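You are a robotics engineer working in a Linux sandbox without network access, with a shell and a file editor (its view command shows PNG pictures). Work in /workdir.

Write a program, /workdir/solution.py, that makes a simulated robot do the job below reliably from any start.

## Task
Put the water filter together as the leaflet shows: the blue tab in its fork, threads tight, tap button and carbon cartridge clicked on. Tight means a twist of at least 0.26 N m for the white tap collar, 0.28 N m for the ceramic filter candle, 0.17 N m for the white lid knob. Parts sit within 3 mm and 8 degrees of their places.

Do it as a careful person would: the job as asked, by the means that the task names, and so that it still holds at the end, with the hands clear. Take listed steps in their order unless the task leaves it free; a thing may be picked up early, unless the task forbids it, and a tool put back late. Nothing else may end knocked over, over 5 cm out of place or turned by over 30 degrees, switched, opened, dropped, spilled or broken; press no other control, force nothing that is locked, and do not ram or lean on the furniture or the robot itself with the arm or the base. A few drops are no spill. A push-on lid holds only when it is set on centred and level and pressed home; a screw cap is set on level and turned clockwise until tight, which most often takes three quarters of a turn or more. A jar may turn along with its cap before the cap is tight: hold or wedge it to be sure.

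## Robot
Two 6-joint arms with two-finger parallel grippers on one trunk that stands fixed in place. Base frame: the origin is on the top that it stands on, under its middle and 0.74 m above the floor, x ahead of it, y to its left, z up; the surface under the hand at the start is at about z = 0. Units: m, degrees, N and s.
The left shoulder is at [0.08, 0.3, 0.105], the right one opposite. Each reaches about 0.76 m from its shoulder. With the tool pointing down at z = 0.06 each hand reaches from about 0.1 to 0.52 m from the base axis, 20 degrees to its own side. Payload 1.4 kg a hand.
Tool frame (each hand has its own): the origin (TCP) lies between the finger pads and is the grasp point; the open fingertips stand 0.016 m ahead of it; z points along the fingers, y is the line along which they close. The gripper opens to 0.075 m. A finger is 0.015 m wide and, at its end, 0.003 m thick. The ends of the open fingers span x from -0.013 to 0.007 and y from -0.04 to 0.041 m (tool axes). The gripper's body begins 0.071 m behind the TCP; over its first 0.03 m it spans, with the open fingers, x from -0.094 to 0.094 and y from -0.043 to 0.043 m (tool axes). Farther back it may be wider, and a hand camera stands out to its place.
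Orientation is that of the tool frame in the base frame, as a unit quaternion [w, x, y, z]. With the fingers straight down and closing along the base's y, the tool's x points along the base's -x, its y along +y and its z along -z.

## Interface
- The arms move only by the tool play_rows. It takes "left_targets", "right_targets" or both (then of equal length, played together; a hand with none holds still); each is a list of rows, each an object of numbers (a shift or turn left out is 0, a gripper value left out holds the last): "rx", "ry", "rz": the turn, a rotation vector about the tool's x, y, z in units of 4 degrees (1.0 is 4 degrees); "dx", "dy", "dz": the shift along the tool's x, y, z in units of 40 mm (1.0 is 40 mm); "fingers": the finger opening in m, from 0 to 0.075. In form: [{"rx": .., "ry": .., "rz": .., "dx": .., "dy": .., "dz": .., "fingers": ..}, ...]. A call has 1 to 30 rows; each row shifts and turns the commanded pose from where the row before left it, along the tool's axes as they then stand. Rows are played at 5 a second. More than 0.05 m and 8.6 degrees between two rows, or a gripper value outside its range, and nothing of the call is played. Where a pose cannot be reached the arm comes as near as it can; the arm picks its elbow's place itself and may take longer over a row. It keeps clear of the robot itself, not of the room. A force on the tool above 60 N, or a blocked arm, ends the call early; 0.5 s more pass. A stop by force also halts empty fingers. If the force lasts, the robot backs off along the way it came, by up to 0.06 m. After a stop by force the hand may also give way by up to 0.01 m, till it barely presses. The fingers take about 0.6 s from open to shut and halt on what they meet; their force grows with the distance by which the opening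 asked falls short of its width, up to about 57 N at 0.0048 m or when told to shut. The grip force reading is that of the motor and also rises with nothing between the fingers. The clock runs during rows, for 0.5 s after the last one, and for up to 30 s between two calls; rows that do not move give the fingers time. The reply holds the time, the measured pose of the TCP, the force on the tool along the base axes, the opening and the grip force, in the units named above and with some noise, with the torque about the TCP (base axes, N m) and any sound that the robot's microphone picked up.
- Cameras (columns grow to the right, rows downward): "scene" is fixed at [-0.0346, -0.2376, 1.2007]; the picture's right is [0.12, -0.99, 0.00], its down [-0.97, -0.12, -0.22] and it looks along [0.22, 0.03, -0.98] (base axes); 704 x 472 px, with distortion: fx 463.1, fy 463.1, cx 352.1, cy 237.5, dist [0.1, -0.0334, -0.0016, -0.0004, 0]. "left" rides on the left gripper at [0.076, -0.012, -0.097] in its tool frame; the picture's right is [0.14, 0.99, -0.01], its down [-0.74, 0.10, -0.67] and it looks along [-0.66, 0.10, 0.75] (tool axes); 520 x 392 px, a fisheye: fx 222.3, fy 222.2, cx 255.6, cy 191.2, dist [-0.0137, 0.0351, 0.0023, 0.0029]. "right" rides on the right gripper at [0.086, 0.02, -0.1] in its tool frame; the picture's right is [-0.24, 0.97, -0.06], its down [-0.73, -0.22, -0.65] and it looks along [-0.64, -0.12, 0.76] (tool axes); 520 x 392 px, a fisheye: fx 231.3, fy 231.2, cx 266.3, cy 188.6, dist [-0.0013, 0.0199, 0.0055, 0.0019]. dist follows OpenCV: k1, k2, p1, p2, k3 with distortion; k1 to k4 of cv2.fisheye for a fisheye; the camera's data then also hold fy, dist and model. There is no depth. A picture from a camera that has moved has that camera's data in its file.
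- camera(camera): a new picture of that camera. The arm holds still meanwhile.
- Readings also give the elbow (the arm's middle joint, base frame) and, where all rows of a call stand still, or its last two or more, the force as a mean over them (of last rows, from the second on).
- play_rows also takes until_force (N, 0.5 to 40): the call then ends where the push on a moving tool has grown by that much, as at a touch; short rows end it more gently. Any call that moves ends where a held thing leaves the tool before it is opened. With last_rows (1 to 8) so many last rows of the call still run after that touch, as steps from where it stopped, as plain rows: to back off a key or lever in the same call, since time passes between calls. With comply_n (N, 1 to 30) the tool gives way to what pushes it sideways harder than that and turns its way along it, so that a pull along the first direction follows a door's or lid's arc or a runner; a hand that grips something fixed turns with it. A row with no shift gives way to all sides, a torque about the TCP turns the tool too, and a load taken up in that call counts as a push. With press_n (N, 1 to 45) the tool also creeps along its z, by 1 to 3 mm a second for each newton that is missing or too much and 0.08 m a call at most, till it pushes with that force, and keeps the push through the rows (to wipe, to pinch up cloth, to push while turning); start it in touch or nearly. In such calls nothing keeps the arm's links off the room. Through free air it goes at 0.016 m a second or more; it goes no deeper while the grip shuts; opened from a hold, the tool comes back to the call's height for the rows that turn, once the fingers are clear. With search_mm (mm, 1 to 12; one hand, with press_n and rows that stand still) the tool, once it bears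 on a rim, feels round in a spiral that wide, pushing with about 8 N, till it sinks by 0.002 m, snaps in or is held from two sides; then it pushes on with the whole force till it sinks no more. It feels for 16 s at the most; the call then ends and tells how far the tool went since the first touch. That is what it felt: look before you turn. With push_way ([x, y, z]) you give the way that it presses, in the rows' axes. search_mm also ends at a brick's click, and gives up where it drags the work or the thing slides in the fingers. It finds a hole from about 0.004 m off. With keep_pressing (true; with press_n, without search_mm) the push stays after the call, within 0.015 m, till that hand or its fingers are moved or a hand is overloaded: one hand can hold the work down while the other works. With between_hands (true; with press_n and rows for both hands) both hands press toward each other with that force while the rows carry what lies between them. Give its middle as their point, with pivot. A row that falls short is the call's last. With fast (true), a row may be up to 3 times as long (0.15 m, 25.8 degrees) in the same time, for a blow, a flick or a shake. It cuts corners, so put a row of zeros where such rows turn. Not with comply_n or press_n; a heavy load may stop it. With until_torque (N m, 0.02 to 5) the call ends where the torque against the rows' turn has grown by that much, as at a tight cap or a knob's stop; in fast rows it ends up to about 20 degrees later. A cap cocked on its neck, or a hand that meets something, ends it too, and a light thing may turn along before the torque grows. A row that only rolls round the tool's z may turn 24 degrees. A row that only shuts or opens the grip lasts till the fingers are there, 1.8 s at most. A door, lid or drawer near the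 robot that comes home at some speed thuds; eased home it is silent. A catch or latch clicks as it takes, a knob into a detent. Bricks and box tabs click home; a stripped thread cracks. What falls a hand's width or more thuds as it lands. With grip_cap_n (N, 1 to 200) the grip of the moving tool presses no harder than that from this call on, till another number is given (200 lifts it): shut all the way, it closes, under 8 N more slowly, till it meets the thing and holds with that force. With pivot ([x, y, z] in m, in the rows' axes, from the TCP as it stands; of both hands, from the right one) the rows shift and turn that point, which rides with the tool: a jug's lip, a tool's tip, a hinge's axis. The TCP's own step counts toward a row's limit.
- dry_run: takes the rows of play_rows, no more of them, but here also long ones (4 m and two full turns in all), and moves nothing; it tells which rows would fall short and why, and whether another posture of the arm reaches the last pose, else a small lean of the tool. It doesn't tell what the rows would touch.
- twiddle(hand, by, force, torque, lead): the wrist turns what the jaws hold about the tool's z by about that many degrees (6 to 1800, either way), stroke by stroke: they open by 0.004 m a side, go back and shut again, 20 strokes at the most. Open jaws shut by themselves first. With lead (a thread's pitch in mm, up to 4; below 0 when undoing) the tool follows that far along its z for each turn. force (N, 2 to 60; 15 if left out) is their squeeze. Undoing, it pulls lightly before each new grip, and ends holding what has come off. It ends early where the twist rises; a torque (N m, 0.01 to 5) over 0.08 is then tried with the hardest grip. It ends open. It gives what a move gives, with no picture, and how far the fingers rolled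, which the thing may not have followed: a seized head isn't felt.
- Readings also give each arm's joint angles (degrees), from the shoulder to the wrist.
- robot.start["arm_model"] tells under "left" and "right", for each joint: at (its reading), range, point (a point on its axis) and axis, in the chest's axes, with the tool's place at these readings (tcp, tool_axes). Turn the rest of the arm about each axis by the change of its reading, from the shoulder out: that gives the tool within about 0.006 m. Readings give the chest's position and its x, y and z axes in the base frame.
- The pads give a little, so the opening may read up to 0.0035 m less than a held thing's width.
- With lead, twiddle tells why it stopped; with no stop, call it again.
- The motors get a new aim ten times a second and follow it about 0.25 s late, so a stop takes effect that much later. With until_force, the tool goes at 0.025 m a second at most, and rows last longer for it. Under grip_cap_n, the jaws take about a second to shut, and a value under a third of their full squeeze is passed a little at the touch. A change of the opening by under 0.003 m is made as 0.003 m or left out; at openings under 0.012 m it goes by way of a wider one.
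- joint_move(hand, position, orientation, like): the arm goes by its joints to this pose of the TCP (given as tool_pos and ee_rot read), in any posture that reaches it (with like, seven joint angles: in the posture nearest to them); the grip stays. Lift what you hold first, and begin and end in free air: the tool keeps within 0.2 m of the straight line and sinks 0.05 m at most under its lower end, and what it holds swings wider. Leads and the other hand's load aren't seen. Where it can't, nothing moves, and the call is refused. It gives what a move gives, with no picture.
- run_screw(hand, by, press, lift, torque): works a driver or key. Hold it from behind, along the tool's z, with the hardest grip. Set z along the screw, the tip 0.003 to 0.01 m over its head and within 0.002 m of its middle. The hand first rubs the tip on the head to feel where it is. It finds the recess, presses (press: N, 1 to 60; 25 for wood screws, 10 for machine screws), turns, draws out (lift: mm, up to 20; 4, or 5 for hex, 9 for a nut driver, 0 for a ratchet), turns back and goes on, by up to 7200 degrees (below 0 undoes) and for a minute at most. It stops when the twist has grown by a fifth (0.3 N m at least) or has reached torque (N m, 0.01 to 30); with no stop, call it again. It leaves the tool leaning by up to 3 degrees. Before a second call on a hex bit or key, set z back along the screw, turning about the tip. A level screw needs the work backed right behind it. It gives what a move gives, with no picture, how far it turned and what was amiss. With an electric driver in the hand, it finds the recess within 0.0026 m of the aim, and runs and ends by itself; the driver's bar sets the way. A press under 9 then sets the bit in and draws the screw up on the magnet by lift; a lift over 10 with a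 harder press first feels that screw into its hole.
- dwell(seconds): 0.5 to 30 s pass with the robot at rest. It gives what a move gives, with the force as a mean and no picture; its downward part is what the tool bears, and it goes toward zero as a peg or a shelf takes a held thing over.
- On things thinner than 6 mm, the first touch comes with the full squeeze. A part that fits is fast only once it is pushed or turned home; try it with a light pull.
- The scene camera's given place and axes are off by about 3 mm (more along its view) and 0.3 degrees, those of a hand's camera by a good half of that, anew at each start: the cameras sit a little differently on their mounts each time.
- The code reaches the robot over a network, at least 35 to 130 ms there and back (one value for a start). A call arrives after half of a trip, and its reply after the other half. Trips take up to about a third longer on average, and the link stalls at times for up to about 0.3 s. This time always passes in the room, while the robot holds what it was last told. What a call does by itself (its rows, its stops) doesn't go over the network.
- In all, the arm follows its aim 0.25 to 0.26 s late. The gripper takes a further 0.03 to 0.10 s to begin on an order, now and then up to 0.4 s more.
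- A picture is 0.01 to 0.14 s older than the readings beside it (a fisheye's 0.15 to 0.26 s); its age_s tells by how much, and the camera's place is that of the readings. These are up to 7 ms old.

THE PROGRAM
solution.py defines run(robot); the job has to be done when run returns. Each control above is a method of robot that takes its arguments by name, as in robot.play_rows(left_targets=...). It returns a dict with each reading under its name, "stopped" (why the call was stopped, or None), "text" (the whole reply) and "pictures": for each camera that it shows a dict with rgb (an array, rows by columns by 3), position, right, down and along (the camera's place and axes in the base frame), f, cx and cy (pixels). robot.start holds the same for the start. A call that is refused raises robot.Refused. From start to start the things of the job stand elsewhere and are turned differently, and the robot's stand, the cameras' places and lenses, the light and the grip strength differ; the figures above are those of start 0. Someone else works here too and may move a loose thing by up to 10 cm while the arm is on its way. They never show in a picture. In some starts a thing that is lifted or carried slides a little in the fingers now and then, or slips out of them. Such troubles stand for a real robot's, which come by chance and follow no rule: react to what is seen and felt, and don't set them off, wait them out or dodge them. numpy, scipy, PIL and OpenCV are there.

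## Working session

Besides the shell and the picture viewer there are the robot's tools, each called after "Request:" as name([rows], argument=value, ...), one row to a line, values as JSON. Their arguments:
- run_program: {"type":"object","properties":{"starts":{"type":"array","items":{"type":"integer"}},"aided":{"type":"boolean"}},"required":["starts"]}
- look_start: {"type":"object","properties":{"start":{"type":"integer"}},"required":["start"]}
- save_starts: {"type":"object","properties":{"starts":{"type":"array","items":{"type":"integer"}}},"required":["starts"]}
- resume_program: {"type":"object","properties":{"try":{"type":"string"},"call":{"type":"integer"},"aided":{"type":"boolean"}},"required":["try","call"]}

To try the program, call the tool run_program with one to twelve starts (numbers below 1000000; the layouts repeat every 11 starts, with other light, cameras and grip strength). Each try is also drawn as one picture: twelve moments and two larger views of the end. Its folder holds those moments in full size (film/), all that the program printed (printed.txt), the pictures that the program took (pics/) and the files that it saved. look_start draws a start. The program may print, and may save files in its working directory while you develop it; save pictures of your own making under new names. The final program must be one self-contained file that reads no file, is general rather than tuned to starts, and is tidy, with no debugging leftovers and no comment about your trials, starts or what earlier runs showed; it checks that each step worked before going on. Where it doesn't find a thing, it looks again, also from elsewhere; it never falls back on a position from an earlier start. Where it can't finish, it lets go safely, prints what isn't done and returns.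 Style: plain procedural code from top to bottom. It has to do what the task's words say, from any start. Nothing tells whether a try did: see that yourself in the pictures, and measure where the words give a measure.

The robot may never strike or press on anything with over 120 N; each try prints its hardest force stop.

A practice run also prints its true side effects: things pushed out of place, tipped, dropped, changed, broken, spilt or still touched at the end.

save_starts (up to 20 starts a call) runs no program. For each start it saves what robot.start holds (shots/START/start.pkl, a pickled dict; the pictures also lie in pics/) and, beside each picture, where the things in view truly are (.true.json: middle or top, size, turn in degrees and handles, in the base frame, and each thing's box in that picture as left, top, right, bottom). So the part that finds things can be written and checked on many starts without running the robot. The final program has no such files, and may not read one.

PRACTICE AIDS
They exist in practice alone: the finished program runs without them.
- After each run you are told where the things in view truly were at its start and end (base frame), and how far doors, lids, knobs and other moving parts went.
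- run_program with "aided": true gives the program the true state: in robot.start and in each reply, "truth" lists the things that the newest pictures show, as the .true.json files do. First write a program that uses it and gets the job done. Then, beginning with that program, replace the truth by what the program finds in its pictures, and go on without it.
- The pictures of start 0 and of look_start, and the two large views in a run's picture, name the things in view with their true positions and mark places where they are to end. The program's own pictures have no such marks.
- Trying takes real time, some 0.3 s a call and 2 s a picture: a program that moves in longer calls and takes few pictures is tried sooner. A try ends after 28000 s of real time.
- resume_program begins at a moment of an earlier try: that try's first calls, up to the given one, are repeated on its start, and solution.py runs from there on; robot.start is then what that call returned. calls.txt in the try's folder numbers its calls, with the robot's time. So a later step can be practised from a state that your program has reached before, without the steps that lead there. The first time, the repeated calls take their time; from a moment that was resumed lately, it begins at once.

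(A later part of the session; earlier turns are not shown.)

```bash
cd /workdir && cat src/a_geom.py src/b_bodies.py src/c_vision.py
```

```text
"""Puts the water filter together in the leaflet's order. Lengths are in mm, angles in degrees."""
from types import SimpleNamespace

import cv2
import numpy as np
from numpy.linalg import inv
from scipy import ndimage
from scipy.spatial import ConvexHull
from scipy.spatial.transform import Rotation

UP = np.array([0.0, 0.0, 1.0])
cell = SimpleNamespace()  # the robot, its arms, the things on the table and what is known of them


class Trouble(Exception):
    """A step did not work out."""


class Lost(Trouble):
    """A thing is not where it was last seen."""


# ---------------------------------------------------------------- poses
# A pose is a 4 x 4 matrix. A thing's pose also holds its size against the shapes given below.

def shift(x=0.0, y=0.0, z=0.0):
    pose = np.eye(4)
    pose[:3, 3] = x, y, z
    return pose


def spin(axis, degrees):
    """The turn about the axis "x", "y" or "z"; a stack of them for an array of angles."""
    i, j = {"x": (1, 2), "y": (2, 0), "z": (0, 1)}[axis]
    pose = np.tile(np.eye(4), np.shape(degrees) + (1, 1))
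    pose[..., i, i] = pose[..., j, j] = np.cos(np.radians(degrees))
    pose[..., j, i] = np.sin(np.radians(degrees))
    pose[..., i, j] = -pose[..., j, i]
    return pose


def nudge(offset):
    """The pose with this shift (first three values) and rotation vector (last three)."""
    pose = shift(*offset[:3])
    pose[:3, :3] = cv2.Rodrigues(np.radians(np.array(offset[3:6], float)))[0]
    return pose


def offset_of(pose):
    return np.r_[pose[:3, 3], Rotation.from_matrix(pose[:3, :3]).as_rotvec(degrees=True)]


def grow(factor):
    return np.diag([factor, factor, factor, 1.0])


def size_of(pose):
    return norm(pose[:3, 0])


def apply(pose, points):
    return np.asarray(points, float) @ np.swapaxes(pose[..., :3, :3], -1, -2) + (
        pose[:3, 3] if pose.ndim == 2 else pose[..., None, :3, 3])


def norm(vectors):
    return np.linalg.norm(vectors, axis=-1)


def wrap(degrees):
    return (degrees + 180.0) % 360.0 - 180.0


def bearing(vector):
    return np.degrees(np.arctan2(vector[..., 1], vector[..., 0]))


def lean(pose):
    return np.degrees(np.arccos(np.clip(pose[2, 2] / size_of(pose), -1, 1)))


def slopes_of(function, values):
    """The derivatives of the function by each of the values, along the last axis."""
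    here = function(values)
    return np.stack([function(values + 1e-3 * step) - here for step in np.eye(len(values))], -1) * 1e3


# ---------------------------------------------------------------- shapes: lists of bodies

FAR = 60.0  # distances to a shape are known up to this
PITCH = 2.0  # of the table's map
MAP = np.stack(np.meshgrid(np.arange(-80, 800, PITCH), np.arange(-860, 920, PITCH), 0.0, indexing="ij"), -1)[:, :, 0]


def circle(radius, height, count):
    angles = np.arange(count) * 2 * np.pi / count
    return np.stack([radius * np.cos(angles), radius * np.sin(angles), np.full(count, float(height))], 1)


def lathe(profile, x=0.0, y=0.0, clear=False):
    """A body of revolution. profile: its corners, clockwise from the top; each a radius, a height, and the
    weight of that edge where it shows as a crease and not as a contour."""
    corners = np.array(profile, float)
    (radius, top), bottom = corners[:, :2].max(0), corners[:, 1].min()
    grid = np.zeros((int((top - bottom + 2 * FAR) * 5) + 2, int((radius + FAR) * 5) + 2), np.uint8)
    cv2.fillPoly(grid, [np.round((corners[:, :2] + (0, FAR - bottom)) * 5).astype(np.int32)], 1)
    outside, within = (cv2.distanceTransform(mask, cv2.DIST_L2, 5) for mask in (1 - grid, grid))
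    return {"corners": corners, "grid": (outside - np.maximum(within - 1, 0)) / 5, "pose": shift(x, y), "clear": clear,
            "low": np.array([-radius, -radius, bottom]), "high": np.array([radius, radius, top]),
            "points": np.concatenate([circle(r, z, 20) for r, z, _ in corners])}


def post(x, y, radius, top, bottom=0.0):
    return lathe([(0, top, 0), (radius, top, 1), (radius, bottom, 1), (0, bottom, 0)], x, y)


def hull(corners, weight=1.0):
    """A convex body with these corners; its sharp edges count with this weight."""
    corners = np.array(corners, float)
    body = ConvexHull(corners)
    lines = [corners[np.delete(face, k)] for i, face in enumerate(body.simplices)
             for k, j in enumerate(body.neighbors[i])
             if j > i and weight and body.equations[i, :3] @ body.equations[j, :3] < 0.9]
    return {"planes": np.unique(body.equations.round(5), axis=0), "lines": lines, "weight": weight, "points": corners,
            "pose": np.eye(4), "clear": False, "low": corners.min(0), "high": corners.max(0)}


def box(xs, ys, zs, weight=1.0):
    return hull([(x, y, z) for x in xs for y in ys for z in zs], weight)


def heap(area, height, slope=0.0):
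    """A body of this height that covers an area of the table's map, and leans away from the robot by this slope."""
    pose = np.eye(4)
    pose[0, 2] = slope
    return {"map": cv2.distanceTransform(np.uint8(~area), cv2.DIST_L2, 5) * PITCH, "pose": pose, "clear": True,
            "low": MAP[0, 0] - 20 * UP, "high": MAP[-1, -1] + height * UP}


def placed(shape, pose):
    return [dict(body, pose=pose @ body["pose"]) for body in shape]


def distances(shape, points, most=FAR):
    """How far each point lies outside the shape, up to most."""
    flat = points.reshape(-1, 3)
    nearest = np.full(len(flat), most)
    for body in shape:
        size = size_of(body["pose"])
        middle = apply(body["pose"], (body["low"] + body["high"]) / 2)
        near = np.flatnonzero(np.abs(flat[:, 1] - middle[1]) < size * norm(body["high"] - body["low"]) / 2 + most)
        local = apply(inv(body["pose"]), flat[near])
        within = np.all((local > body["low"] - most) & (local < body["high"] + most), -1)
        near, local = near[within], local[within]
        if "planes" in body:
            found = (local @ body["planes"][:, :3].T + body["planes"][:, 3]).max(1)
        elif "map" in body:
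            cells = ((local[:, :2] - body["low"][:2]) / PITCH + 0.5).astype(int).clip(0, np.array(body["map"].shape) - 1)
            found = np.maximum(body["map"][cells[:, 0], cells[:, 1]], local[:, 2] - body["high"][2])
        else:
            column = np.minimum(np.hypot(local[:, 0], local[:, 1]), body["high"][0] + FAR) * 5 + 0.5
            found = body["grid"][((local[:, 2] - body["low"][2] + FAR) * 5 + 0.5).astype(int), column.astype(int)]
        nearest[near] = np.minimum(nearest[near], found * size)
    return nearest.reshape(points.shape[:-1])


def body_outline(body, eye, spacing):
    """Pieces of a body's edges and flanks as seen from eye: each its points, directions and weight."""
    lines = [(a, b, body["weight"]) for a, b in body.get("lines", [])]
    corners = body.get("corners", np.zeros((0, 3)))
    facing = np.arctan2(eye[1], eye[0])
    for (r0, z0, _), (r, z, weight), (r2, z2, _) in zip(np.roll(corners, 1, 0), corners, np.roll(corners, -1, 0)):
        if r > 0:
            out = apply(spin("z", np.degrees(facing)), circle(1, 0, int(np.clip(2 * np.pi * r / spacing, 10, 120))))
            before, after = ((out @ eye - r) * fall + (eye[2] - z) * run for fall, run in ((z0 - z, r - r0), (z - z2, r2 - r)))
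            weights = np.where(before * after < 0, 1.0, weight)
            yield (r * out + z * UP)[weights > 0], np.cross(UP, out)[weights > 0], weights[weights > 0]
        if z - z2 > 0.5 and max(r, r2) > 0:
            cosine = (r + (r2 - r) * (eye[2] - z) / (z2 - z)) / max(np.hypot(*eye[:2]), 1e-6)
            for a in (facing + np.arccos(cosine) * side for side in (1, -1) if abs(cosine) < 1):
                out = np.array([np.cos(a), np.sin(a), 0.0])
                lines.append((r * out + z * UP, r2 * out + z2 * UP, 1.0))
    for a, b, weight in lines:
        count = int(norm(b - a) / spacing + 0.3)
        yield (a + (np.arange(count)[:, None] + 0.5) / max(count, 1) * (b - a),
               np.tile((b - a) / norm(b - a), (count, 1)), weight)


def outline(shape, eye, pitch):
    """Points on the shape's edges and flanks, pitch apart as seen from eye, with directions and weights."""
    points, ways, weights = [], [], []
    for body in shape:
        local = apply(inv(body["pose"]), eye)
        for piece, way, weight in body_outline(body, local, pitch * norm(local - (body["low"] + body["high"]) / 2)):
            points.append(apply(body["pose"], piece))
            ways.append(way @ body["pose"][:3, :3].T)
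            weights.append(np.ones(len(piece)) * weight)
    return np.concatenate(points), np.concatenate(ways), np.concatenate(weights)


def hidden(screen, points, eye, length=330):
    """Which points the screen, a shape, hides from eye."""
    length = min(norm(points - eye).max(initial=0) - 25, length)
    steps = np.r_[0.7, 1.3, np.arange(2.0, 30.0, 1.4), np.arange(30.0, length, 3.0)]
    rays = (eye - points) / norm(eye - points)[:, None]
    along = points[:, None] + rays[:, None] * steps[:, None]
    return (distances([body for body in screen if not body["clear"]], along, 0.0) < -0.15).any(1)


# ---------------------------------------------------------------- pictures and edge fitting

def to_pixels(view, points):
    """Pixels of points that are given in the camera's axes."""
    k = view.dist
    x, y, z = points[..., 0], points[..., 1], points[..., 2]
    if view.model == "fisheye":
        r = np.hypot(x, y) + 1e-12
        a = np.minimum(np.arctan2(r, z), 1.5)
        gain = a * (1 + a ** 2 * (k[0] + a ** 2 * (k[1] + a ** 2 * (k[2] + a ** 2 * k[3])))) / r
        u, v = x * gain, y * gain
    else:
        x, y = x / z, y / z
        r2 = np.minimum(x * x + y * y, 2.0)
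        gain = 1 + r2 * (k[0] + r2 * (k[1] + r2 * k[4]))
        u = x * gain + 2 * k[2] * x * y + k[3] * (r2 + 2 * x * x)
        v = y * gain + k[2] * (r2 + 2 * y * y) + 2 * k[3] * x * y
    return np.stack([view.f * u + view.cx, view.fy * v + view.cy], -1)


def sample(image, pixels):
    flat = pixels.reshape(-1, pixels.shape[-2], 2).astype(np.float32)
    return cv2.remap(image, flat, None, cv2.INTER_LINEAR).reshape(pixels.shape[:-1] + image.shape[2:])


def camera_pose(picture):
    pose = shift(*np.array(picture["position"]) * 1000)
    axes = np.array([picture["right"], picture["down"], picture["along"]]).T
    pose[:3, :3] = Rotation.from_matrix(axes).as_matrix()
    return pose


def gradients(image):
    """The edges' power at each pixel, and that power as a vector at twice their angle."""
    smooth = cv2.GaussianBlur(image, (0, 0), 1.0)
    gx, gy = (cv2.Sobel(smooth, -1, *order, scale=0.125) for order in ((1, 0), (0, 1)))
    return (gx * gx + gy * gy).sum(2), np.stack([(gx * gx - gy * gy).sum(2), 2 * (gx * gy).sum(2)], -1)


def edge_field(image, valid, noise):
    power, doubled = gradients(image)
    return (doubled * (valid / (power + (3 * noise) ** 2))[..., None]).astype(np.float32)


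def prepare(picture):
    """A view: the picture with its camera's pose, its valid area and its edge directions."""
    view = SimpleNamespace(**{key: picture[key] for key in ("f", "fy", "cx", "cy", "dist", "model")})
    view.pose = camera_pose(picture)
    rgb = picture["rgb"].astype(np.float32)
    view.valid = np.ones(rgb.shape[:2], np.uint8)
    if view.model == "fisheye":
        v, u = np.indices(view.valid.shape)
        radius = np.hypot(u - view.cx, v - view.cy)
        lit = cv2.blur(rgb.max(2), (3, 3)) > 25
        view.valid = (radius < np.percentile(radius[lit], 99.9) - 5).astype(np.uint8)
    view.valid[:3] = view.valid[-3:] = view.valid[:, :3] = view.valid[:, -3:] = 0
    view.rgb = rgb / np.percentile(rgb[view.valid > 0], 85, axis=0).astype(np.float32)
    grey = view.rgb.mean(2, keepdims=True)
    view.image = np.concatenate([grey, view.rgb - grey], 2)
    view.noise = max(float(np.sqrt(np.percentile(gradients(view.image)[0][view.valid > 0], 35))), 0.002)
    view.field = edge_field(view.image, view.valid, view.noise)
    return view


def visible_edges(view, shape, pose, screen):
    """The shape's edges that are hidden neither by itself nor by the screen."""
    points, ways, weights = outline(shape, apply(inv(pose), view.pose[:3, 3]), 3.5 / view.f)
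    seen = ~hidden(placed(shape, pose) + screen, apply(pose, points), view.pose[:3, 3])
    return points[seen], ways[seen], weights[seen]


def project(view, pose, points, ways):
    """Pixels of these edge points and the edges' normals there."""
    frame = inv(view.pose) @ pose
    pixels = to_pixels(view, apply(frame, points))
    along = to_pixels(view, apply(frame, points + ways * 0.1)) - pixels
    along /= norm(along)[:, None] + 1e-12
    return pixels, np.stack([-along[:, 1], along[:, 0]], 1)


def edge_scores(field, pixels, normals, weights):
    """How well edges at these pixels (last axis but one) agree with the picture: 0 by chance, 1 at best."""
    doubled = np.stack([normals[:, 0] ** 2 - normals[:, 1] ** 2, 2 * normals[:, 0] * normals[:, 1]], 1)
    found = sample(field, pixels).reshape(pixels.shape[:-2] + (-1,))
    return found @ (doubled * weights[:, None]).ravel() / (weights.sum() + 1e-9)


def agreement(view, edges, pose):
    """How well those of the edges that lie in the picture agree with it."""
    if not len(edges[0]):
        return 0.0
    pixels, normals = project(view, pose, *edges[:2])
    return float(edge_scores(view.field, pixels[None], normals, edges[2] * sample(view.valid, pixels[None])[0])[0])


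def edge_offsets(view, pixels, normals, reach):
    """For each point, how far along its normal the picture's edge lies, and how clear that edge is."""
    across = np.arange(-reach - 1.5, reach + 1.51, 0.25)
    along = np.stack([normals[:, 1], -normals[:, 0]], 1)
    strip = sum(sample(view.image, (pixels + along * t)[:, None] + normals[:, None] * across[:, None])
                for t in (-1.5, -0.5, 0.5, 1.5)) / 4
    slope = norm(ndimage.gaussian_filter1d(strip, 2.4, axis=1, order=1, mode="nearest")) * 4
    clear = slope ** 2 / (slope ** 2 + (4 * view.noise) ** 2)
    peak = (slope >= np.roll(slope, 1, 1)) & (slope > np.roll(slope, -1, 1)) & (np.abs(across) <= reach)
    merit = peak * np.sqrt(slope) * clear * np.exp(-0.5 * (across / (0.6 * reach)) ** 2)
    rows, best = np.arange(len(pixels)), np.clip(merit.argmax(1), 1, len(across) - 2)
    low, mid, high = slope[rows, best - 1], slope[rows, best], slope[rows, best + 1]
    offsets = across[best] + 0.125 * np.clip((high - low) / (2 * mid - low - high + 1e-12), -1, 1)
    return offsets, clear[rows, best] * peak[rows, best] * (sample(view.valid, pixels[None])[0] > 0)


def pixel_slopes(view, pose, spread, values, points):
    frame = inv(view.pose) @ pose
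    return slopes_of(lambda v: to_pixels(view, apply(frame @ nudge(spread @ v), points)), values)


def refine(view, edges, pose, spread, values, reaches):
    """Draws the edges onto the picture's edges, starting from these values."""
    points, ways, weights = edges
    for reach in reaches:
        pixels, normals = project(view, pose @ nudge(spread @ values), points, ways)
        offsets, clear = edge_offsets(view, pixels, normals, reach)
        slopes = np.einsum("ni,nik->nk", normals, pixel_slopes(view, pose, spread, values, points))
        step = np.zeros(len(values))
        for width in (1.0, 0.5, 0.3, 0.3):
            trust = clear * weights / (1 + ((offsets - slopes @ step) / (width * reach)) ** 2) ** 2
            trust *= 3 / (1 + trust.sum() / 60)
            information = slopes.T @ (slopes * trust[:, None]) + np.eye(len(values))
            step = np.linalg.solve(information, slopes.T @ (trust * offsets) - values)
        values = values + step
    found = pose @ nudge(spread @ values)
    return SimpleNamespace(pose=found, values=values, doubt=inv(information), score=agreement(view, edges, found))


def match(view, edges, pose, spread):
    """The best fit of the edges near pose. spread turns values of 0 +- 1 into offsets in the pose's axes."""
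    points, ways, weights = edges
    count = spread.shape[1]
    pixels, normals = project(view, pose, points, ways)
    some = np.flatnonzero(sample(view.valid, pixels[None])[0] > 0) if len(points) else []
    if len(some) < 12:
        return SimpleNamespace(pose=pose, values=np.zeros(count), doubt=np.eye(count), score=0.0)
    some = some[::len(some) // 200 + 1]
    rng = np.random.default_rng(0)
    slopes = pixel_slopes(view, pose, spread, np.zeros(count), points[some]).reshape(-1, count)
    metric = np.linalg.cholesky(slopes.T @ slopes / len(some) + 1e-6 * np.eye(count))
    guesses = rng.normal(size=(int(np.clip(25 * (metric ** 2).sum(), 300, 8000)), count)) * 1.3
    for blur, keep in ((2.5, 60), (2.0, 40), (1.2, 25), (0.5, 5)):
        moved = pixels[some] + (guesses @ slopes.T).reshape(len(guesses), -1, 2)
        field = cv2.GaussianBlur(view.field, (0, 0), blur)
        merit = edge_scores(field, moved, normals[some], weights[some]) - 0.003 * (guesses ** 2).sum(1)
        guesses, best = guesses[np.argsort(-merit)], []
        while len(guesses) and len(best) < keep:
            best.append(guesses[0])
            guesses = guesses[norm((guesses - guesses[0]) @ metric) > max(blur, 1.5)]
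        scatter = np.linalg.cholesky(inv(2 * np.eye(count) + metric @ metric.T * (1.2 / blur) ** 2))
        guesses = np.concatenate([best, np.repeat(best, 40, 0) + rng.normal(size=(len(best) * 40, count)) @ scatter.T])
    fits = [refine(view, edges, pose, spread, values, (4, 3, 2.5, 2, 1.5)) for values in best]
    return max(fits, key=lambda found: found.score - 0.004 * found.values @ found.values)


def fit(view, shape, pose, spread, screen):
    """Fits the shape to the view; once more with fresh edges if it lay far from pose."""
    spread = np.diag(spread) if np.ndim(spread) == 1 else spread
    found = match(view, visible_edges(view, shape, pose, screen), pose, spread)
    edges = visible_edges(view, shape, found.pose, screen)
    if found.score > 0.1 and len(edges[0]) > 12:
        found = refine(view, edges, pose, spread, found.values, (3, 2, 1.5, 1.5))
    return found
```

```bash
cd /workdir && cat src/d_shapes.py src/e_arm.py src/f_motion.py
```

```text
# ---------------------------------------------------------------- the parts and the gripper

TAP_Y = -124.4
STUDS = [(45.2 * np.cos(a), 45.2 * np.sin(a)) for a in np.radians([60, 180, 300])]
TAP = [lathe([(5.3, 88.7, 1), (10.4, 88.7, 1), (10.4, 71.5, 0.5), (14.7, 71.5, 1), (14.7, 38, 1), (4.5, 38, 0),
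              (4.5, 22, 0.5), (0, 22, 0), (0, 50, 0), (5.3, 50, 0)], 0, TAP_Y)]
SHAPES = {
    "base": [lathe([(0, 44.9, 0), (28.2, 44.9, 0.5), (28.2, 51.3, 1), (32, 51.3, 0.5), (32, 44.9, 1), (84.1, 44.9, 1),
                    (88.2, 0, 1), (0, 0, 0)]),
             lathe([(81.5, 120.3, 0), (83.8, 120.3, 1), (83.8, 44.9, 0), (81.5, 44.9, 0)], clear=True),
             box((-9, 9), (-111, -83), (44, 62), 0), box((83.4, 103.2), (-16.5, 16.5), (102.5, 116.9)),
             box((89.6, 103.2), (12, 16.5), (116.9, 127.5)), box((89.6, 103.2), (-16.5, -12), (116.9, 127.5))] + TAP,
    "spindle": [lathe([(0, 60.2, 0), (3.6, 60.2, 1), (4.8, 58.6, 0.5), (4.8, 38, 0.5), (9.3, 38, 1), (9.3, 35.5, 0.5),
                       (4.8, 35.5, 0), (4.8, 1, 1), (0, 0, 0)])],
    "seal": [lathe([(10.8, 4.6, 1), (14.9, 4.6, 1), (14.9, 0, 1), (10.8, 0, 1)])],
    "collar": [lathe([(5.2, 20.3, 1), (15.8, 20.3, 1), (15.8, 0, 1), (10.8, 0, 0), (10.8, 16, 0), (5.2, 16, 0)])],
    "button": [lathe([(0, 18, 0), (7, 17, 0), (13.4, 14.6, 1), (13.4, 0, 1), (0, 0, 0)])],
    "mineral": [lathe([(0, 39.3, 0), (11, 39.3, 0), (12.4, 38, 1), (12.4, 30.6, 0.5), (27.3, 30.6, 1), (27.3, 26.2, 1),
                       (27.3, 4.9, 1), (27.3, 0, 1), (0, 0, 0)])],
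    "carbon": [lathe([(0, 29.6, 0), (24.5, 29.6, 0), (26.8, 28.4, 1), (26.8, 4.9, 1), (27.2, 0, 1), (0, 0, 0)])],
    "deck": [lathe([(0, 44.1, 0), (8.4, 44.1, 1), (8.4, 18.4, 1), (79.9, 18.4, 1), (79.9, 12.3, 0.5), (87, 12.3, 1),
                    (87, 7.4, 1), (80, 7.4, 0), (80, 0, 0), (0, 0, 0)]),
             box((86, 111.2), (-10.8, 10.8), (9.5, 12))] + [post(x, y, 5, 37.7, 18.4) for x, y in STUDS],
    "washer": [lathe([(5.9, 4.5, 1), (16.8, 4.5, 1), (16.8, 0, 1), (5.9, 0, 1)])],
    "candle": [lathe([(0, 92.8, 0), (14, 92.8, 1), (14, 78.3, 1), (18.7, 72.5, 0), (18.7, 15.7, 1),
                      (18.7, 0, 1), (5.3, 0, 1), (5.3, 14, 0), (0, 14, 0)])],
    "sleeve": [lathe([(20.2, 69, 1), (22.9, 69, 1), (22.9, 62.3, 1), (22.9, 6, 1), (22.9, 0, 1), (20.2, 0, 0)])],
    "tank": [lathe([(81.3, 116.4, 0), (83.4, 116.4, 1), (83.4, 0, 1), (81.3, 0, 0)], clear=True)],
    "lid": [lathe([(0, 46.5, 0), (2, 46.5, 1), (3, 45.5, 0), (3, 35.1, 1), (11.5, 35.1, 1), (11.5, 20.4, 1),
                   (86.8, 11.9, 1), (86.8, 6.9, 1), (80, 6.9, 0), (80, 0, 0), (0, 0, 0)])],
    "knob": [lathe([(0, 28.5, 0), (10, 27.3, 0), (17.3, 24.8, 1), (17.3, 17.6, 0.5), (11.7, 17.6, 0), (11.7, 0, 1),
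                    (0, 0, 0)])],
}
FINGER_RIDGE = np.array([(-45.5, 1.7, -31.2), (-4.9, -0.5, 13.2), (6.5, 0.0, 15.4), (7.0, 2.2, 14.8),
                         (7.0, 7.15, -12.4), (7.0, 21.2, -46.0)])


def gripper_shape(opening):
    tip = [(-7, 0.3, 16.5), (8, 0.3, 16.5), (-7, 3, 16.5), (8, 3, 16.5),
           (-31, 0.3, -12), (8, 0.3, -12), (-31, 8.5, -12), (8, 8.5, -12)]
    root = tip[4:] + [(-58, 0.5, -38), (-95, 1, -50), (-95, 25, -50), (8, 25, -50),
                      (-95, 1, -72), (8, 1, -72), (-95, 25, -72), (8, 25, -72)]
    fingers = [hull([(x, side * (y + opening / 2), z) for x, y, z in corners], 0)
               for side in (1, -1) for corners in (tip, root)]
    return fingers + [box((-96, 13), (-52, 52), (-97, -62), 0), box((-76, -12), (-33, 33), (-200, -97), 0)]


def gripper_balls(opening, camera):
    """Balls (x, y, z, radius) that outline the hand."""
    balls = []
    for z in (15, 10, 4, -3, -11, -20, -29, -39, -50, -62):
        back, thick = np.interp(z, (-50, -39, 0, 15), (-94, -53, -18, -5)), np.interp(z, (-50, -12, 15), (25, 7, 3))
        for x in np.linspace(back, 7, int((7 - back) / (6 - z / 7)) + 2):
            balls += [(x, side * (opening / 2 + y), z, 0) for side in (1, -1) for y in (0, thick)[x not in (back, 7):]]
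    balls += [(x, y, -80, 19) for x in (-79, -54, -29, -4) for y in (-35, -12, 12, 35)]
    balls += [(-44, 0, z, 33) for z in (-115, -140, -165)]
    return np.array(balls + [(x, camera[1], -105, 10) for x in (15, 35, 55)] + [(*camera + (7, 0, -8), 24)])


def finger_edges(opening):
    points, ways = [], []
    for side in (1, -1):
        ridge = (FINGER_RIDGE + (0, opening / 2, 0)) * (1, side, 1)
        for a, b in zip(ridge, ridge[1:]):
            count = int(norm(b - a) / 3 + 0.6)
            points += [a + (b - a) * (k + 0.5) / count for k in range(count)]
            ways += [(b - a) / norm(b - a)] * count
    return np.array(points), np.array(ways), np.ones(len(points))


# ---------------------------------------------------------------- the arms and their errors
# The readings come from the motors, so the hands truly stand off them. A Kalman filter learns that
# from every fit of a thing. Its state, cell.errors, holds a block for each arm and some for the things.

DOWN = np.diag([-1.0, 1.0, -1.0, 1.0])
WRIST = shift(-44, 0, -166.3)
LOW = np.array([-148.0, -88, 28, -88, 2, -118])  # the elbow is kept short of stretched
HIGH = np.array([173.0, 118, 175, 88, 178, 118])
PLAY_DOUBT = [0.6, 0.6, 0.6, 0.2, 0.2, 0.2]
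ARM_DOUBT = ([1, 1.5, 1.5, 2.5, 2, 2]  # joint zeros
             + [0.5, 0.5, 0.7]  # sag of the three pitch joints
             + [12, 12, 8, 0.7, 1.5, 0.3]  # the arm's foot
             + [1.5, 1.5, 1.5, 0.4, 0.4, 0.4]  # the tool on the wrist
             + PLAY_DOUBT)  # play, anew in each picture
# x, y and turn of the loose thing in view and of the filter's base; how a thing's size and lean seem in one picture
THING, BASE, LOOKS = (slice(2 * len(ARM_DOUBT) + k, 2 * len(ARM_DOUBT) + k + 3) for k in (0, 3, 6))
TABLE, SIZE = LOOKS.stop, LOOKS.stop + 1  # the table's height, and all things' size in percent


def links(arm, joints):
    """The poses of the upper arm, the forearm, the wrist and the tool."""
    q = np.moveaxis(joints, -1, 0)
    upper = arm.foot @ spin("z", -arm.side * q[0]) @ shift(20, 0, 105) @ spin("y", q[1])
    fore = upper @ shift(z=264) @ spin("y", q[2] - 90)
    wrist = fore @ shift(245, 0, 60) @ spin("y", q[3] - 90)
    hand = wrist @ shift(z=-74) @ spin("x", arm.side * (q[4] - 90)) @ spin("z", arm.side * q[5])
    return upper, fore, wrist, hand @ DOWN @ inv(WRIST)


def joints_of(arm, tool):
    """The joint angles that give this tool pose, or each of a stack; a stretched elbow where it is too far."""
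    wrist = inv(arm.foot) @ tool @ WRIST @ DOWN
    heading = bearing(wrist[..., :3, 3])
    wrist = spin("z", -heading) @ wrist
    swing = np.degrees(np.arcsin(np.clip(-wrist[..., 1, 2], -1, 1)))
    pitch = np.arctan2(wrist[..., 0, 2], wrist[..., 2, 2])
    roll = bearing((spin("x", -swing) @ spin("y", -np.degrees(pitch)) @ wrist)[..., :3, 0])
    out, up = wrist[..., 0, 3] - 20 + 74 * np.sin(pitch), wrist[..., 2, 3] - 105 + 74 * np.cos(pitch)
    fore = np.hypot(245, 60)
    cosine = (out ** 2 + up ** 2 - 264 ** 2 - fore ** 2) / (2 * 264 * fore)
    bend = np.arccos(np.clip(cosine, -1, 1))
    shoulder = np.degrees(np.arctan2(out, up) - np.arctan2(fore * np.sin(bend), 264 + fore * np.cos(bend)))
    elbow = np.degrees(bend + np.arctan2(60, 245))
    return np.stack([-arm.side * heading, shoulder, elbow, np.degrees(pitch) + 180 - shoulder - elbow,
                     90 + arm.side * swing, arm.side * roll], -1)


def joint_margin(joints):
    return np.minimum(joints - LOW, HIGH - joints).min(-1)


def joint_errors(errors, joints):
    sag = np.zeros(joints.shape)
    sag[..., 1:4] = errors[6:9] * np.sin(np.radians(np.cumsum(joints[..., 1:4], -1)))
    return errors[:6] + sag


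def true_tool(arm, joints=None, errors=None):
    """Where the tool truly is at these joint readings (the present ones if none are given)."""
    joints = arm.joints if joints is None else joints
    errors = (cell.errors if errors is None else errors)[arm.block]
    tool = links(arm, joints + joint_errors(errors, joints))[3]
    return arm.foot @ nudge(errors[9:15]) @ inv(arm.foot) @ tool @ nudge(errors[15:21] + errors[21:27])


def joints_for(arm, tool):
    """The joint readings at which the tool truly has this pose."""
    errors = cell.errors[arm.block]
    joints = joints_of(arm, arm.foot @ inv(arm.foot @ nudge(errors[9:15])) @ tool
                       @ inv(nudge(errors[15:21] + errors[21:27])))
    return joints - joint_errors(errors, joints - joint_errors(errors, joints))


def forget(part, doubts):
    """Starts this part of the filter's state anew, at zero."""
    cell.errors[part] = cell.doubt[part, :] = cell.doubt[:, part] = 0
    cell.doubt[part, part] = np.diag(np.square(doubts))


def loosen(part, doubts):
    cell.doubt[part, part] += np.diag(np.square(doubts))


def note(reply):
    """Takes over the readings of a reply."""
    cell.reply = reply
    cell.heard += str(reply.get("heard", ""))
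    for arm in cell.arms:
        arm.read = shift(*np.array(reply[arm.name + "_tool_pos"]) * 1000)
        arm.read[:3, :3] = Rotation.from_quat(np.roll(reply[arm.name + "_ee_rot"], -1)).as_matrix()
        arm.joints = joints_of(arm, arm.read)
        arm.opening = reply[arm.name + "_opening"] * 1000
        arm.force = np.array(reply.get(arm.name + "_mean force", reply[arm.name + "_contact_force"]))
        arm.torque = np.array(reply[arm.name + "_wrist_torque"])


def set_up(robot):
    """The arms, their cameras' true places on the hands, and the filter."""
    count = len(ARM_DOUBT)
    cell.robot, cell.heard, cell.count, cell.built, cell.covered = robot, "", 0, SHAPES["base"], 0
    cell.things, cell.base, cell.watched, cell.size, cell.mistaken, cell.fitted = [], None, None, None, [], []
    cell.arms = [SimpleNamespace(name=name, side=side, foot=shift(60, 300 * side), load=None, calibrated=False,
                                 block=slice(i * count, (i + 1) * count))
                 for i, (name, side) in enumerate((("left", 1), ("right", -1)))]
    cell.errors = np.zeros(SIZE + 1)
    cell.doubt = np.diag(np.square(ARM_DOUBT * 2 + [0] * 9 + [5, 2.0]))
    note(robot.start)
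    for arm in cell.arms:
        view = prepare(robot.start["pictures"][arm.name])
        fingers = match(view, finger_edges(arm.opening), arm.read, np.eye(6, 3) * 1.5)
        arm.bracket = inv(arm.read) @ view.pose
        arm.mount = inv(fingers.pose) @ view.pose if fingers.score > 0.5 else arm.bracket
        slopes = slopes_of(lambda errors: true_tool(arm, errors=errors)[:3, 3], cell.errors)
        gain = cell.doubt @ slopes.T @ inv(slopes @ cell.doubt @ slopes.T + 4.0 ** 2 * np.eye(3))
        cell.doubt -= gain @ slopes @ cell.doubt


# ---------------------------------------------------------------- keeping clear and moving

ROW_UNITS = {"dx": 40, "dy": 40, "dz": 40, "rx": 4, "ry": 4, "rz": 4}
ROOM = 22.0  # more clearance than this counts no further
UPPER_ARM, FOREARM = [box((-35, 35), (-40, 40), (-30, 300), 0)], [box((-35, 275), (-40, 40), (-30, 100), 0)]
WRIST_LINK = [box((-40, 35), (-35, 35), (-110, 0), 0)]
ARM_BALLS = [np.array([(x, 0, 60, 33) for x in (90, 130, 170, 210, 245)]), np.array([(0, 0, -40, 33)])]
STAND = [post(0, 0, 54, 50, -10), dict(box((-24, 24), (-24, 24), (0, 700)), clear=True)] + [
    body for y in (300, -300)
    for body in (post(64, y, 61, 112, -10), post(60, y, 46, 160), box((22, 102), (y - 106, y + 106), (-10, 57)))]


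def arm_shape(arm):
    tool = true_tool(arm)
    parts = [placed(shape, pose) for shape, pose in zip((UPPER_ARM, FOREARM, WRIST_LINK), links(arm, arm.joints))]
    camera = box(*(arm.mount[:3, 3, None] + ((-65, 25), (-18, 18), (-25, 12))), 0)
    load = placed(arm.load.shape, arm.load.hold) if arm.load else []
    return sum(parts, placed(gripper_shape(arm.opening) + [camera] + load, tool))


def other(arm):
    return cell.arms[arm.side > 0]


def standing():
    return [thing for thing in cell.things if not any(thing is arm.load for arm in cell.arms)]


def obstacles(without=None):
    """Everything on the table as one shape."""
    return sum((placed(thing.shape, thing.pose) for thing in standing() if thing is not without), STAND + cell.clutter)


def clearance(arm, joints, opening, around, carried=None):
    """For each set of joint angles, how near the arm and the points it carries come to the shape around."""
    tools = true_tool(arm, joints)
    groups = [(tools, gripper_balls(opening, arm.mount[:3, 3])), *zip(links(arm, joints)[1:3], ARM_BALLS)]
    if carried is not None:
        groups.append((tools, np.c_[carried, np.zeros(len(carried))]))
    points = np.concatenate([apply(poses, balls[:, :3]) for poses, balls in groups], 1)
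    radii = np.concatenate([balls[:, 3] for _, balls in groups])
    over_table = points[..., 2] - cell.errors[TABLE] + 10 * (radii == 0)
    return np.minimum((np.minimum(distances(around, points), over_table) - radii).min(1), ROOM)


def skin(shape):
    """Points that outline a shape for keeping it clear of others."""
    spacing = max(8.0, shape[0]["high"][0] / 4)
    points = np.concatenate([outline(shape, np.array(eye), spacing / 1e4)[0] for eye in ((1e4, 0, 0), (0, 1e4, 0))])
    return points[np.unique(np.round(points / spacing * 1.5), axis=0, return_index=True)[1]]


def row(offset=(0.0,), fingers=None):
    """The row for this shift and turn; with fingers, also for that opening."""
    values = {key: float(value / unit) for key, unit, value in zip(ROW_UNITS, ROW_UNITS.values(), offset)}
    return values if fingers is None else dict(values, fingers=float(np.clip(fingers, 0, 75)) / 1000)


def play(arm, rows, **options):
    """Plays the rows. Tells whether a force or torque ended them early."""
    for first in range(0, len(rows), 30):
        try:
            note(cell.robot.play_rows(**{arm.name + "_targets": rows[first:first + 30]}, **options))
        except cell.robot.Refused as refusal:
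            raise Trouble(f"a move was refused ({refusal})")
        if arm.load and "left the tool" in str(cell.reply["stopped"]):
            kind, arm.load = arm.load.kind, None
            raise Lost(f"the {kind} slipped out of the fingers")
        if cell.reply["stopped"]:
            return True
    return False


def rows_through(arm, joints, brisk=False, pace=1.0):
    """Rows from the tool's reading through the poses of these joint readings; brisk ones skip some."""
    if joint_margin(joints).min() < -1:
        raise Trouble(f"the {arm.name} arm does not reach there")

    def length(a, b):
        step = offset_of(inv(a) @ b)
        return max(norm(step[:3]) / 47, norm(step[3:]) / 8.3) / pace

    poses, here, rows = links(arm, joints)[3], arm.read, []
    for i, pose in enumerate(poses):
        if brisk and i + 1 < len(poses) and length(here, poses[i + 1]) < 1:
            continue
        step, count = offset_of(inv(here) @ pose), int(length(here, pose)) + 1
        for k in range(count):
            rows.append(row(offset_of(inv(nudge(step * k / count)) @ nudge(step * (k + 1) / count))))
        here = pose
    return rows


def line(start, goal, stride):
    """Poses on the straight way to goal, at most stride apart."""
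    step = offset_of(inv(start) @ goal)
    count = int(max(norm(step[:3]) / stride, norm(step[3:]) / min(stride / 2, 6))) + 1
    return np.array([start @ nudge(step * k / count) for k in range(1, count + 1)])


def move(arm, goal, stride=15.0, rest=1, **options):
    """Moves the tool straight to goal, then rests for so many rows."""
    rows = rows_through(arm, joints_for(arm, line(true_tool(arm), goal, stride)))
    return play(arm, rows + [row()] * rest, **options)


def settle(arm, goal, within=0.5):
    """Moves to goal and corrects what the soft joints fell short by."""
    for _ in range(3):
        error = offset_of(inv(true_tool(arm)) @ goal)
        if norm(error[:3]) < within and norm(error[3:]) < 1:
            return
        move(arm, goal)


def rise(arm, height):
    """Straight up by this height, or as far as the arm gets. A hand that has pressed needs a second go."""
    goal = shift(z=height) @ true_tool(arm)
    for _ in range(2):
        joints = joints_for(arm, line(true_tool(arm), goal, 15.0))
        joints = joints[np.cumprod(joint_margin(joints) > 0.5) > 0]
        if len(joints) and goal[2, 3] - true_tool(arm)[2, 3] > min(5, height / 2):
            play(arm, rows_through(arm, joints))


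def set_fingers(arm, opening, rows=4, **options):
    play(arm, [row(fingers=opening)] * rows, **options)


def way_to(arm, goal):
    """Joint readings along a free way to the goal's, by way of up to two points above its ends."""
    around = obstacles() + arm_shape(other(arm))
    carried = apply(arm.load.hold, skin(arm.load.shape)) if arm.load else None
    ends = np.array([arm.joints, goal])
    end_points, end_gaps = true_tool(arm, ends)[:, :3, 3], clearance(arm, ends, arm.opening, around, carried)

    def leg(a, b, stride=4):
        return np.linspace(a, b, int(np.abs(b - a) @ (1, 1, 0.7, 0.5, 0.4, 0.3) / stride) + 2)[1:]

    def spare(a, b):
        joints = leg(a, b)
        away = norm(true_tool(arm, joints)[:, None, :3, 3] - end_points)
        wanted = np.minimum((end_gaps - 2 + 0.15 * away).min(1), ROOM - 2)
        return (clearance(arm, joints, arm.opening, around, carried) - wanted).min()

    rng, near = np.random.default_rng(0), [[end] for end in ends]
    tried = {}
    for scatter in (0, 0.4, 0.7, 1.0, 1.3, 1.3):
        for end, points in zip(ends, near):
            raised = end + scatter * rng.normal((0, -22, -8, 0, 0, 0), (8, 14, 18, 18, 8, 20), (6, 6))
            points += [q for q in np.clip(raised, LOW + 3, HIGH - 3) if scatter and spare(end, q) > 0]
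        pairs = [(i, j) for i in range(len(near[0])) for j in range(len(near[1])) if (i, j) not in tried]
        pairs.sort(key=lambda p: norm(np.diff([ends[0], near[0][p[0]], near[1][p[1]], ends[1]], axis=0)).sum())
        for i, j in pairs[:14]:
            tried[i, j] = spare(near[0][i], near[1][j])
            if tried[i, j] > 0:
                corners = [ends[0], near[0][i], near[1][j], ends[1]]
                return np.concatenate([leg(a, b, 1) for a, b in zip(corners, corners[1:])])
    raise Trouble(f"no free way for the {arm.name} arm")


def travel(arm, goal, opening=None):
    """Takes the tool through free air to the goal pose; an empty hand takes on this opening there."""
    joints = joints_for(arm, goal)
    if joint_margin(joints) < 0:
        raise Trouble(f"the {arm.name} arm does not reach there")
    stopped = play(arm, rows_through(arm, way_to(arm, joints), brisk=True) + [row(fingers=opening)] * 2)
    if stopped or norm(true_tool(arm)[:3, 3] - goal[:3, 3]) > 20:
        raise Trouble(f"the {arm.name} arm was stopped on its way")


def tool_at(point, heading, tilt):
    """The tool pose at a point, with level jaws; the fingers lean from straight down toward the heading."""
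    return shift(*point) @ spin("z", heading) @ spin("y", -tilt) @ DOWN


def park(arm):
    """Takes the arm high and to its own side."""
    goal = arm.foot @ spin("z", 55 * arm.side) @ tool_at((290, 0, 260), 0, 40)
    if norm(true_tool(arm)[:3, 3] - goal[:3, 3]) > 30:
        travel(arm, goal)
```

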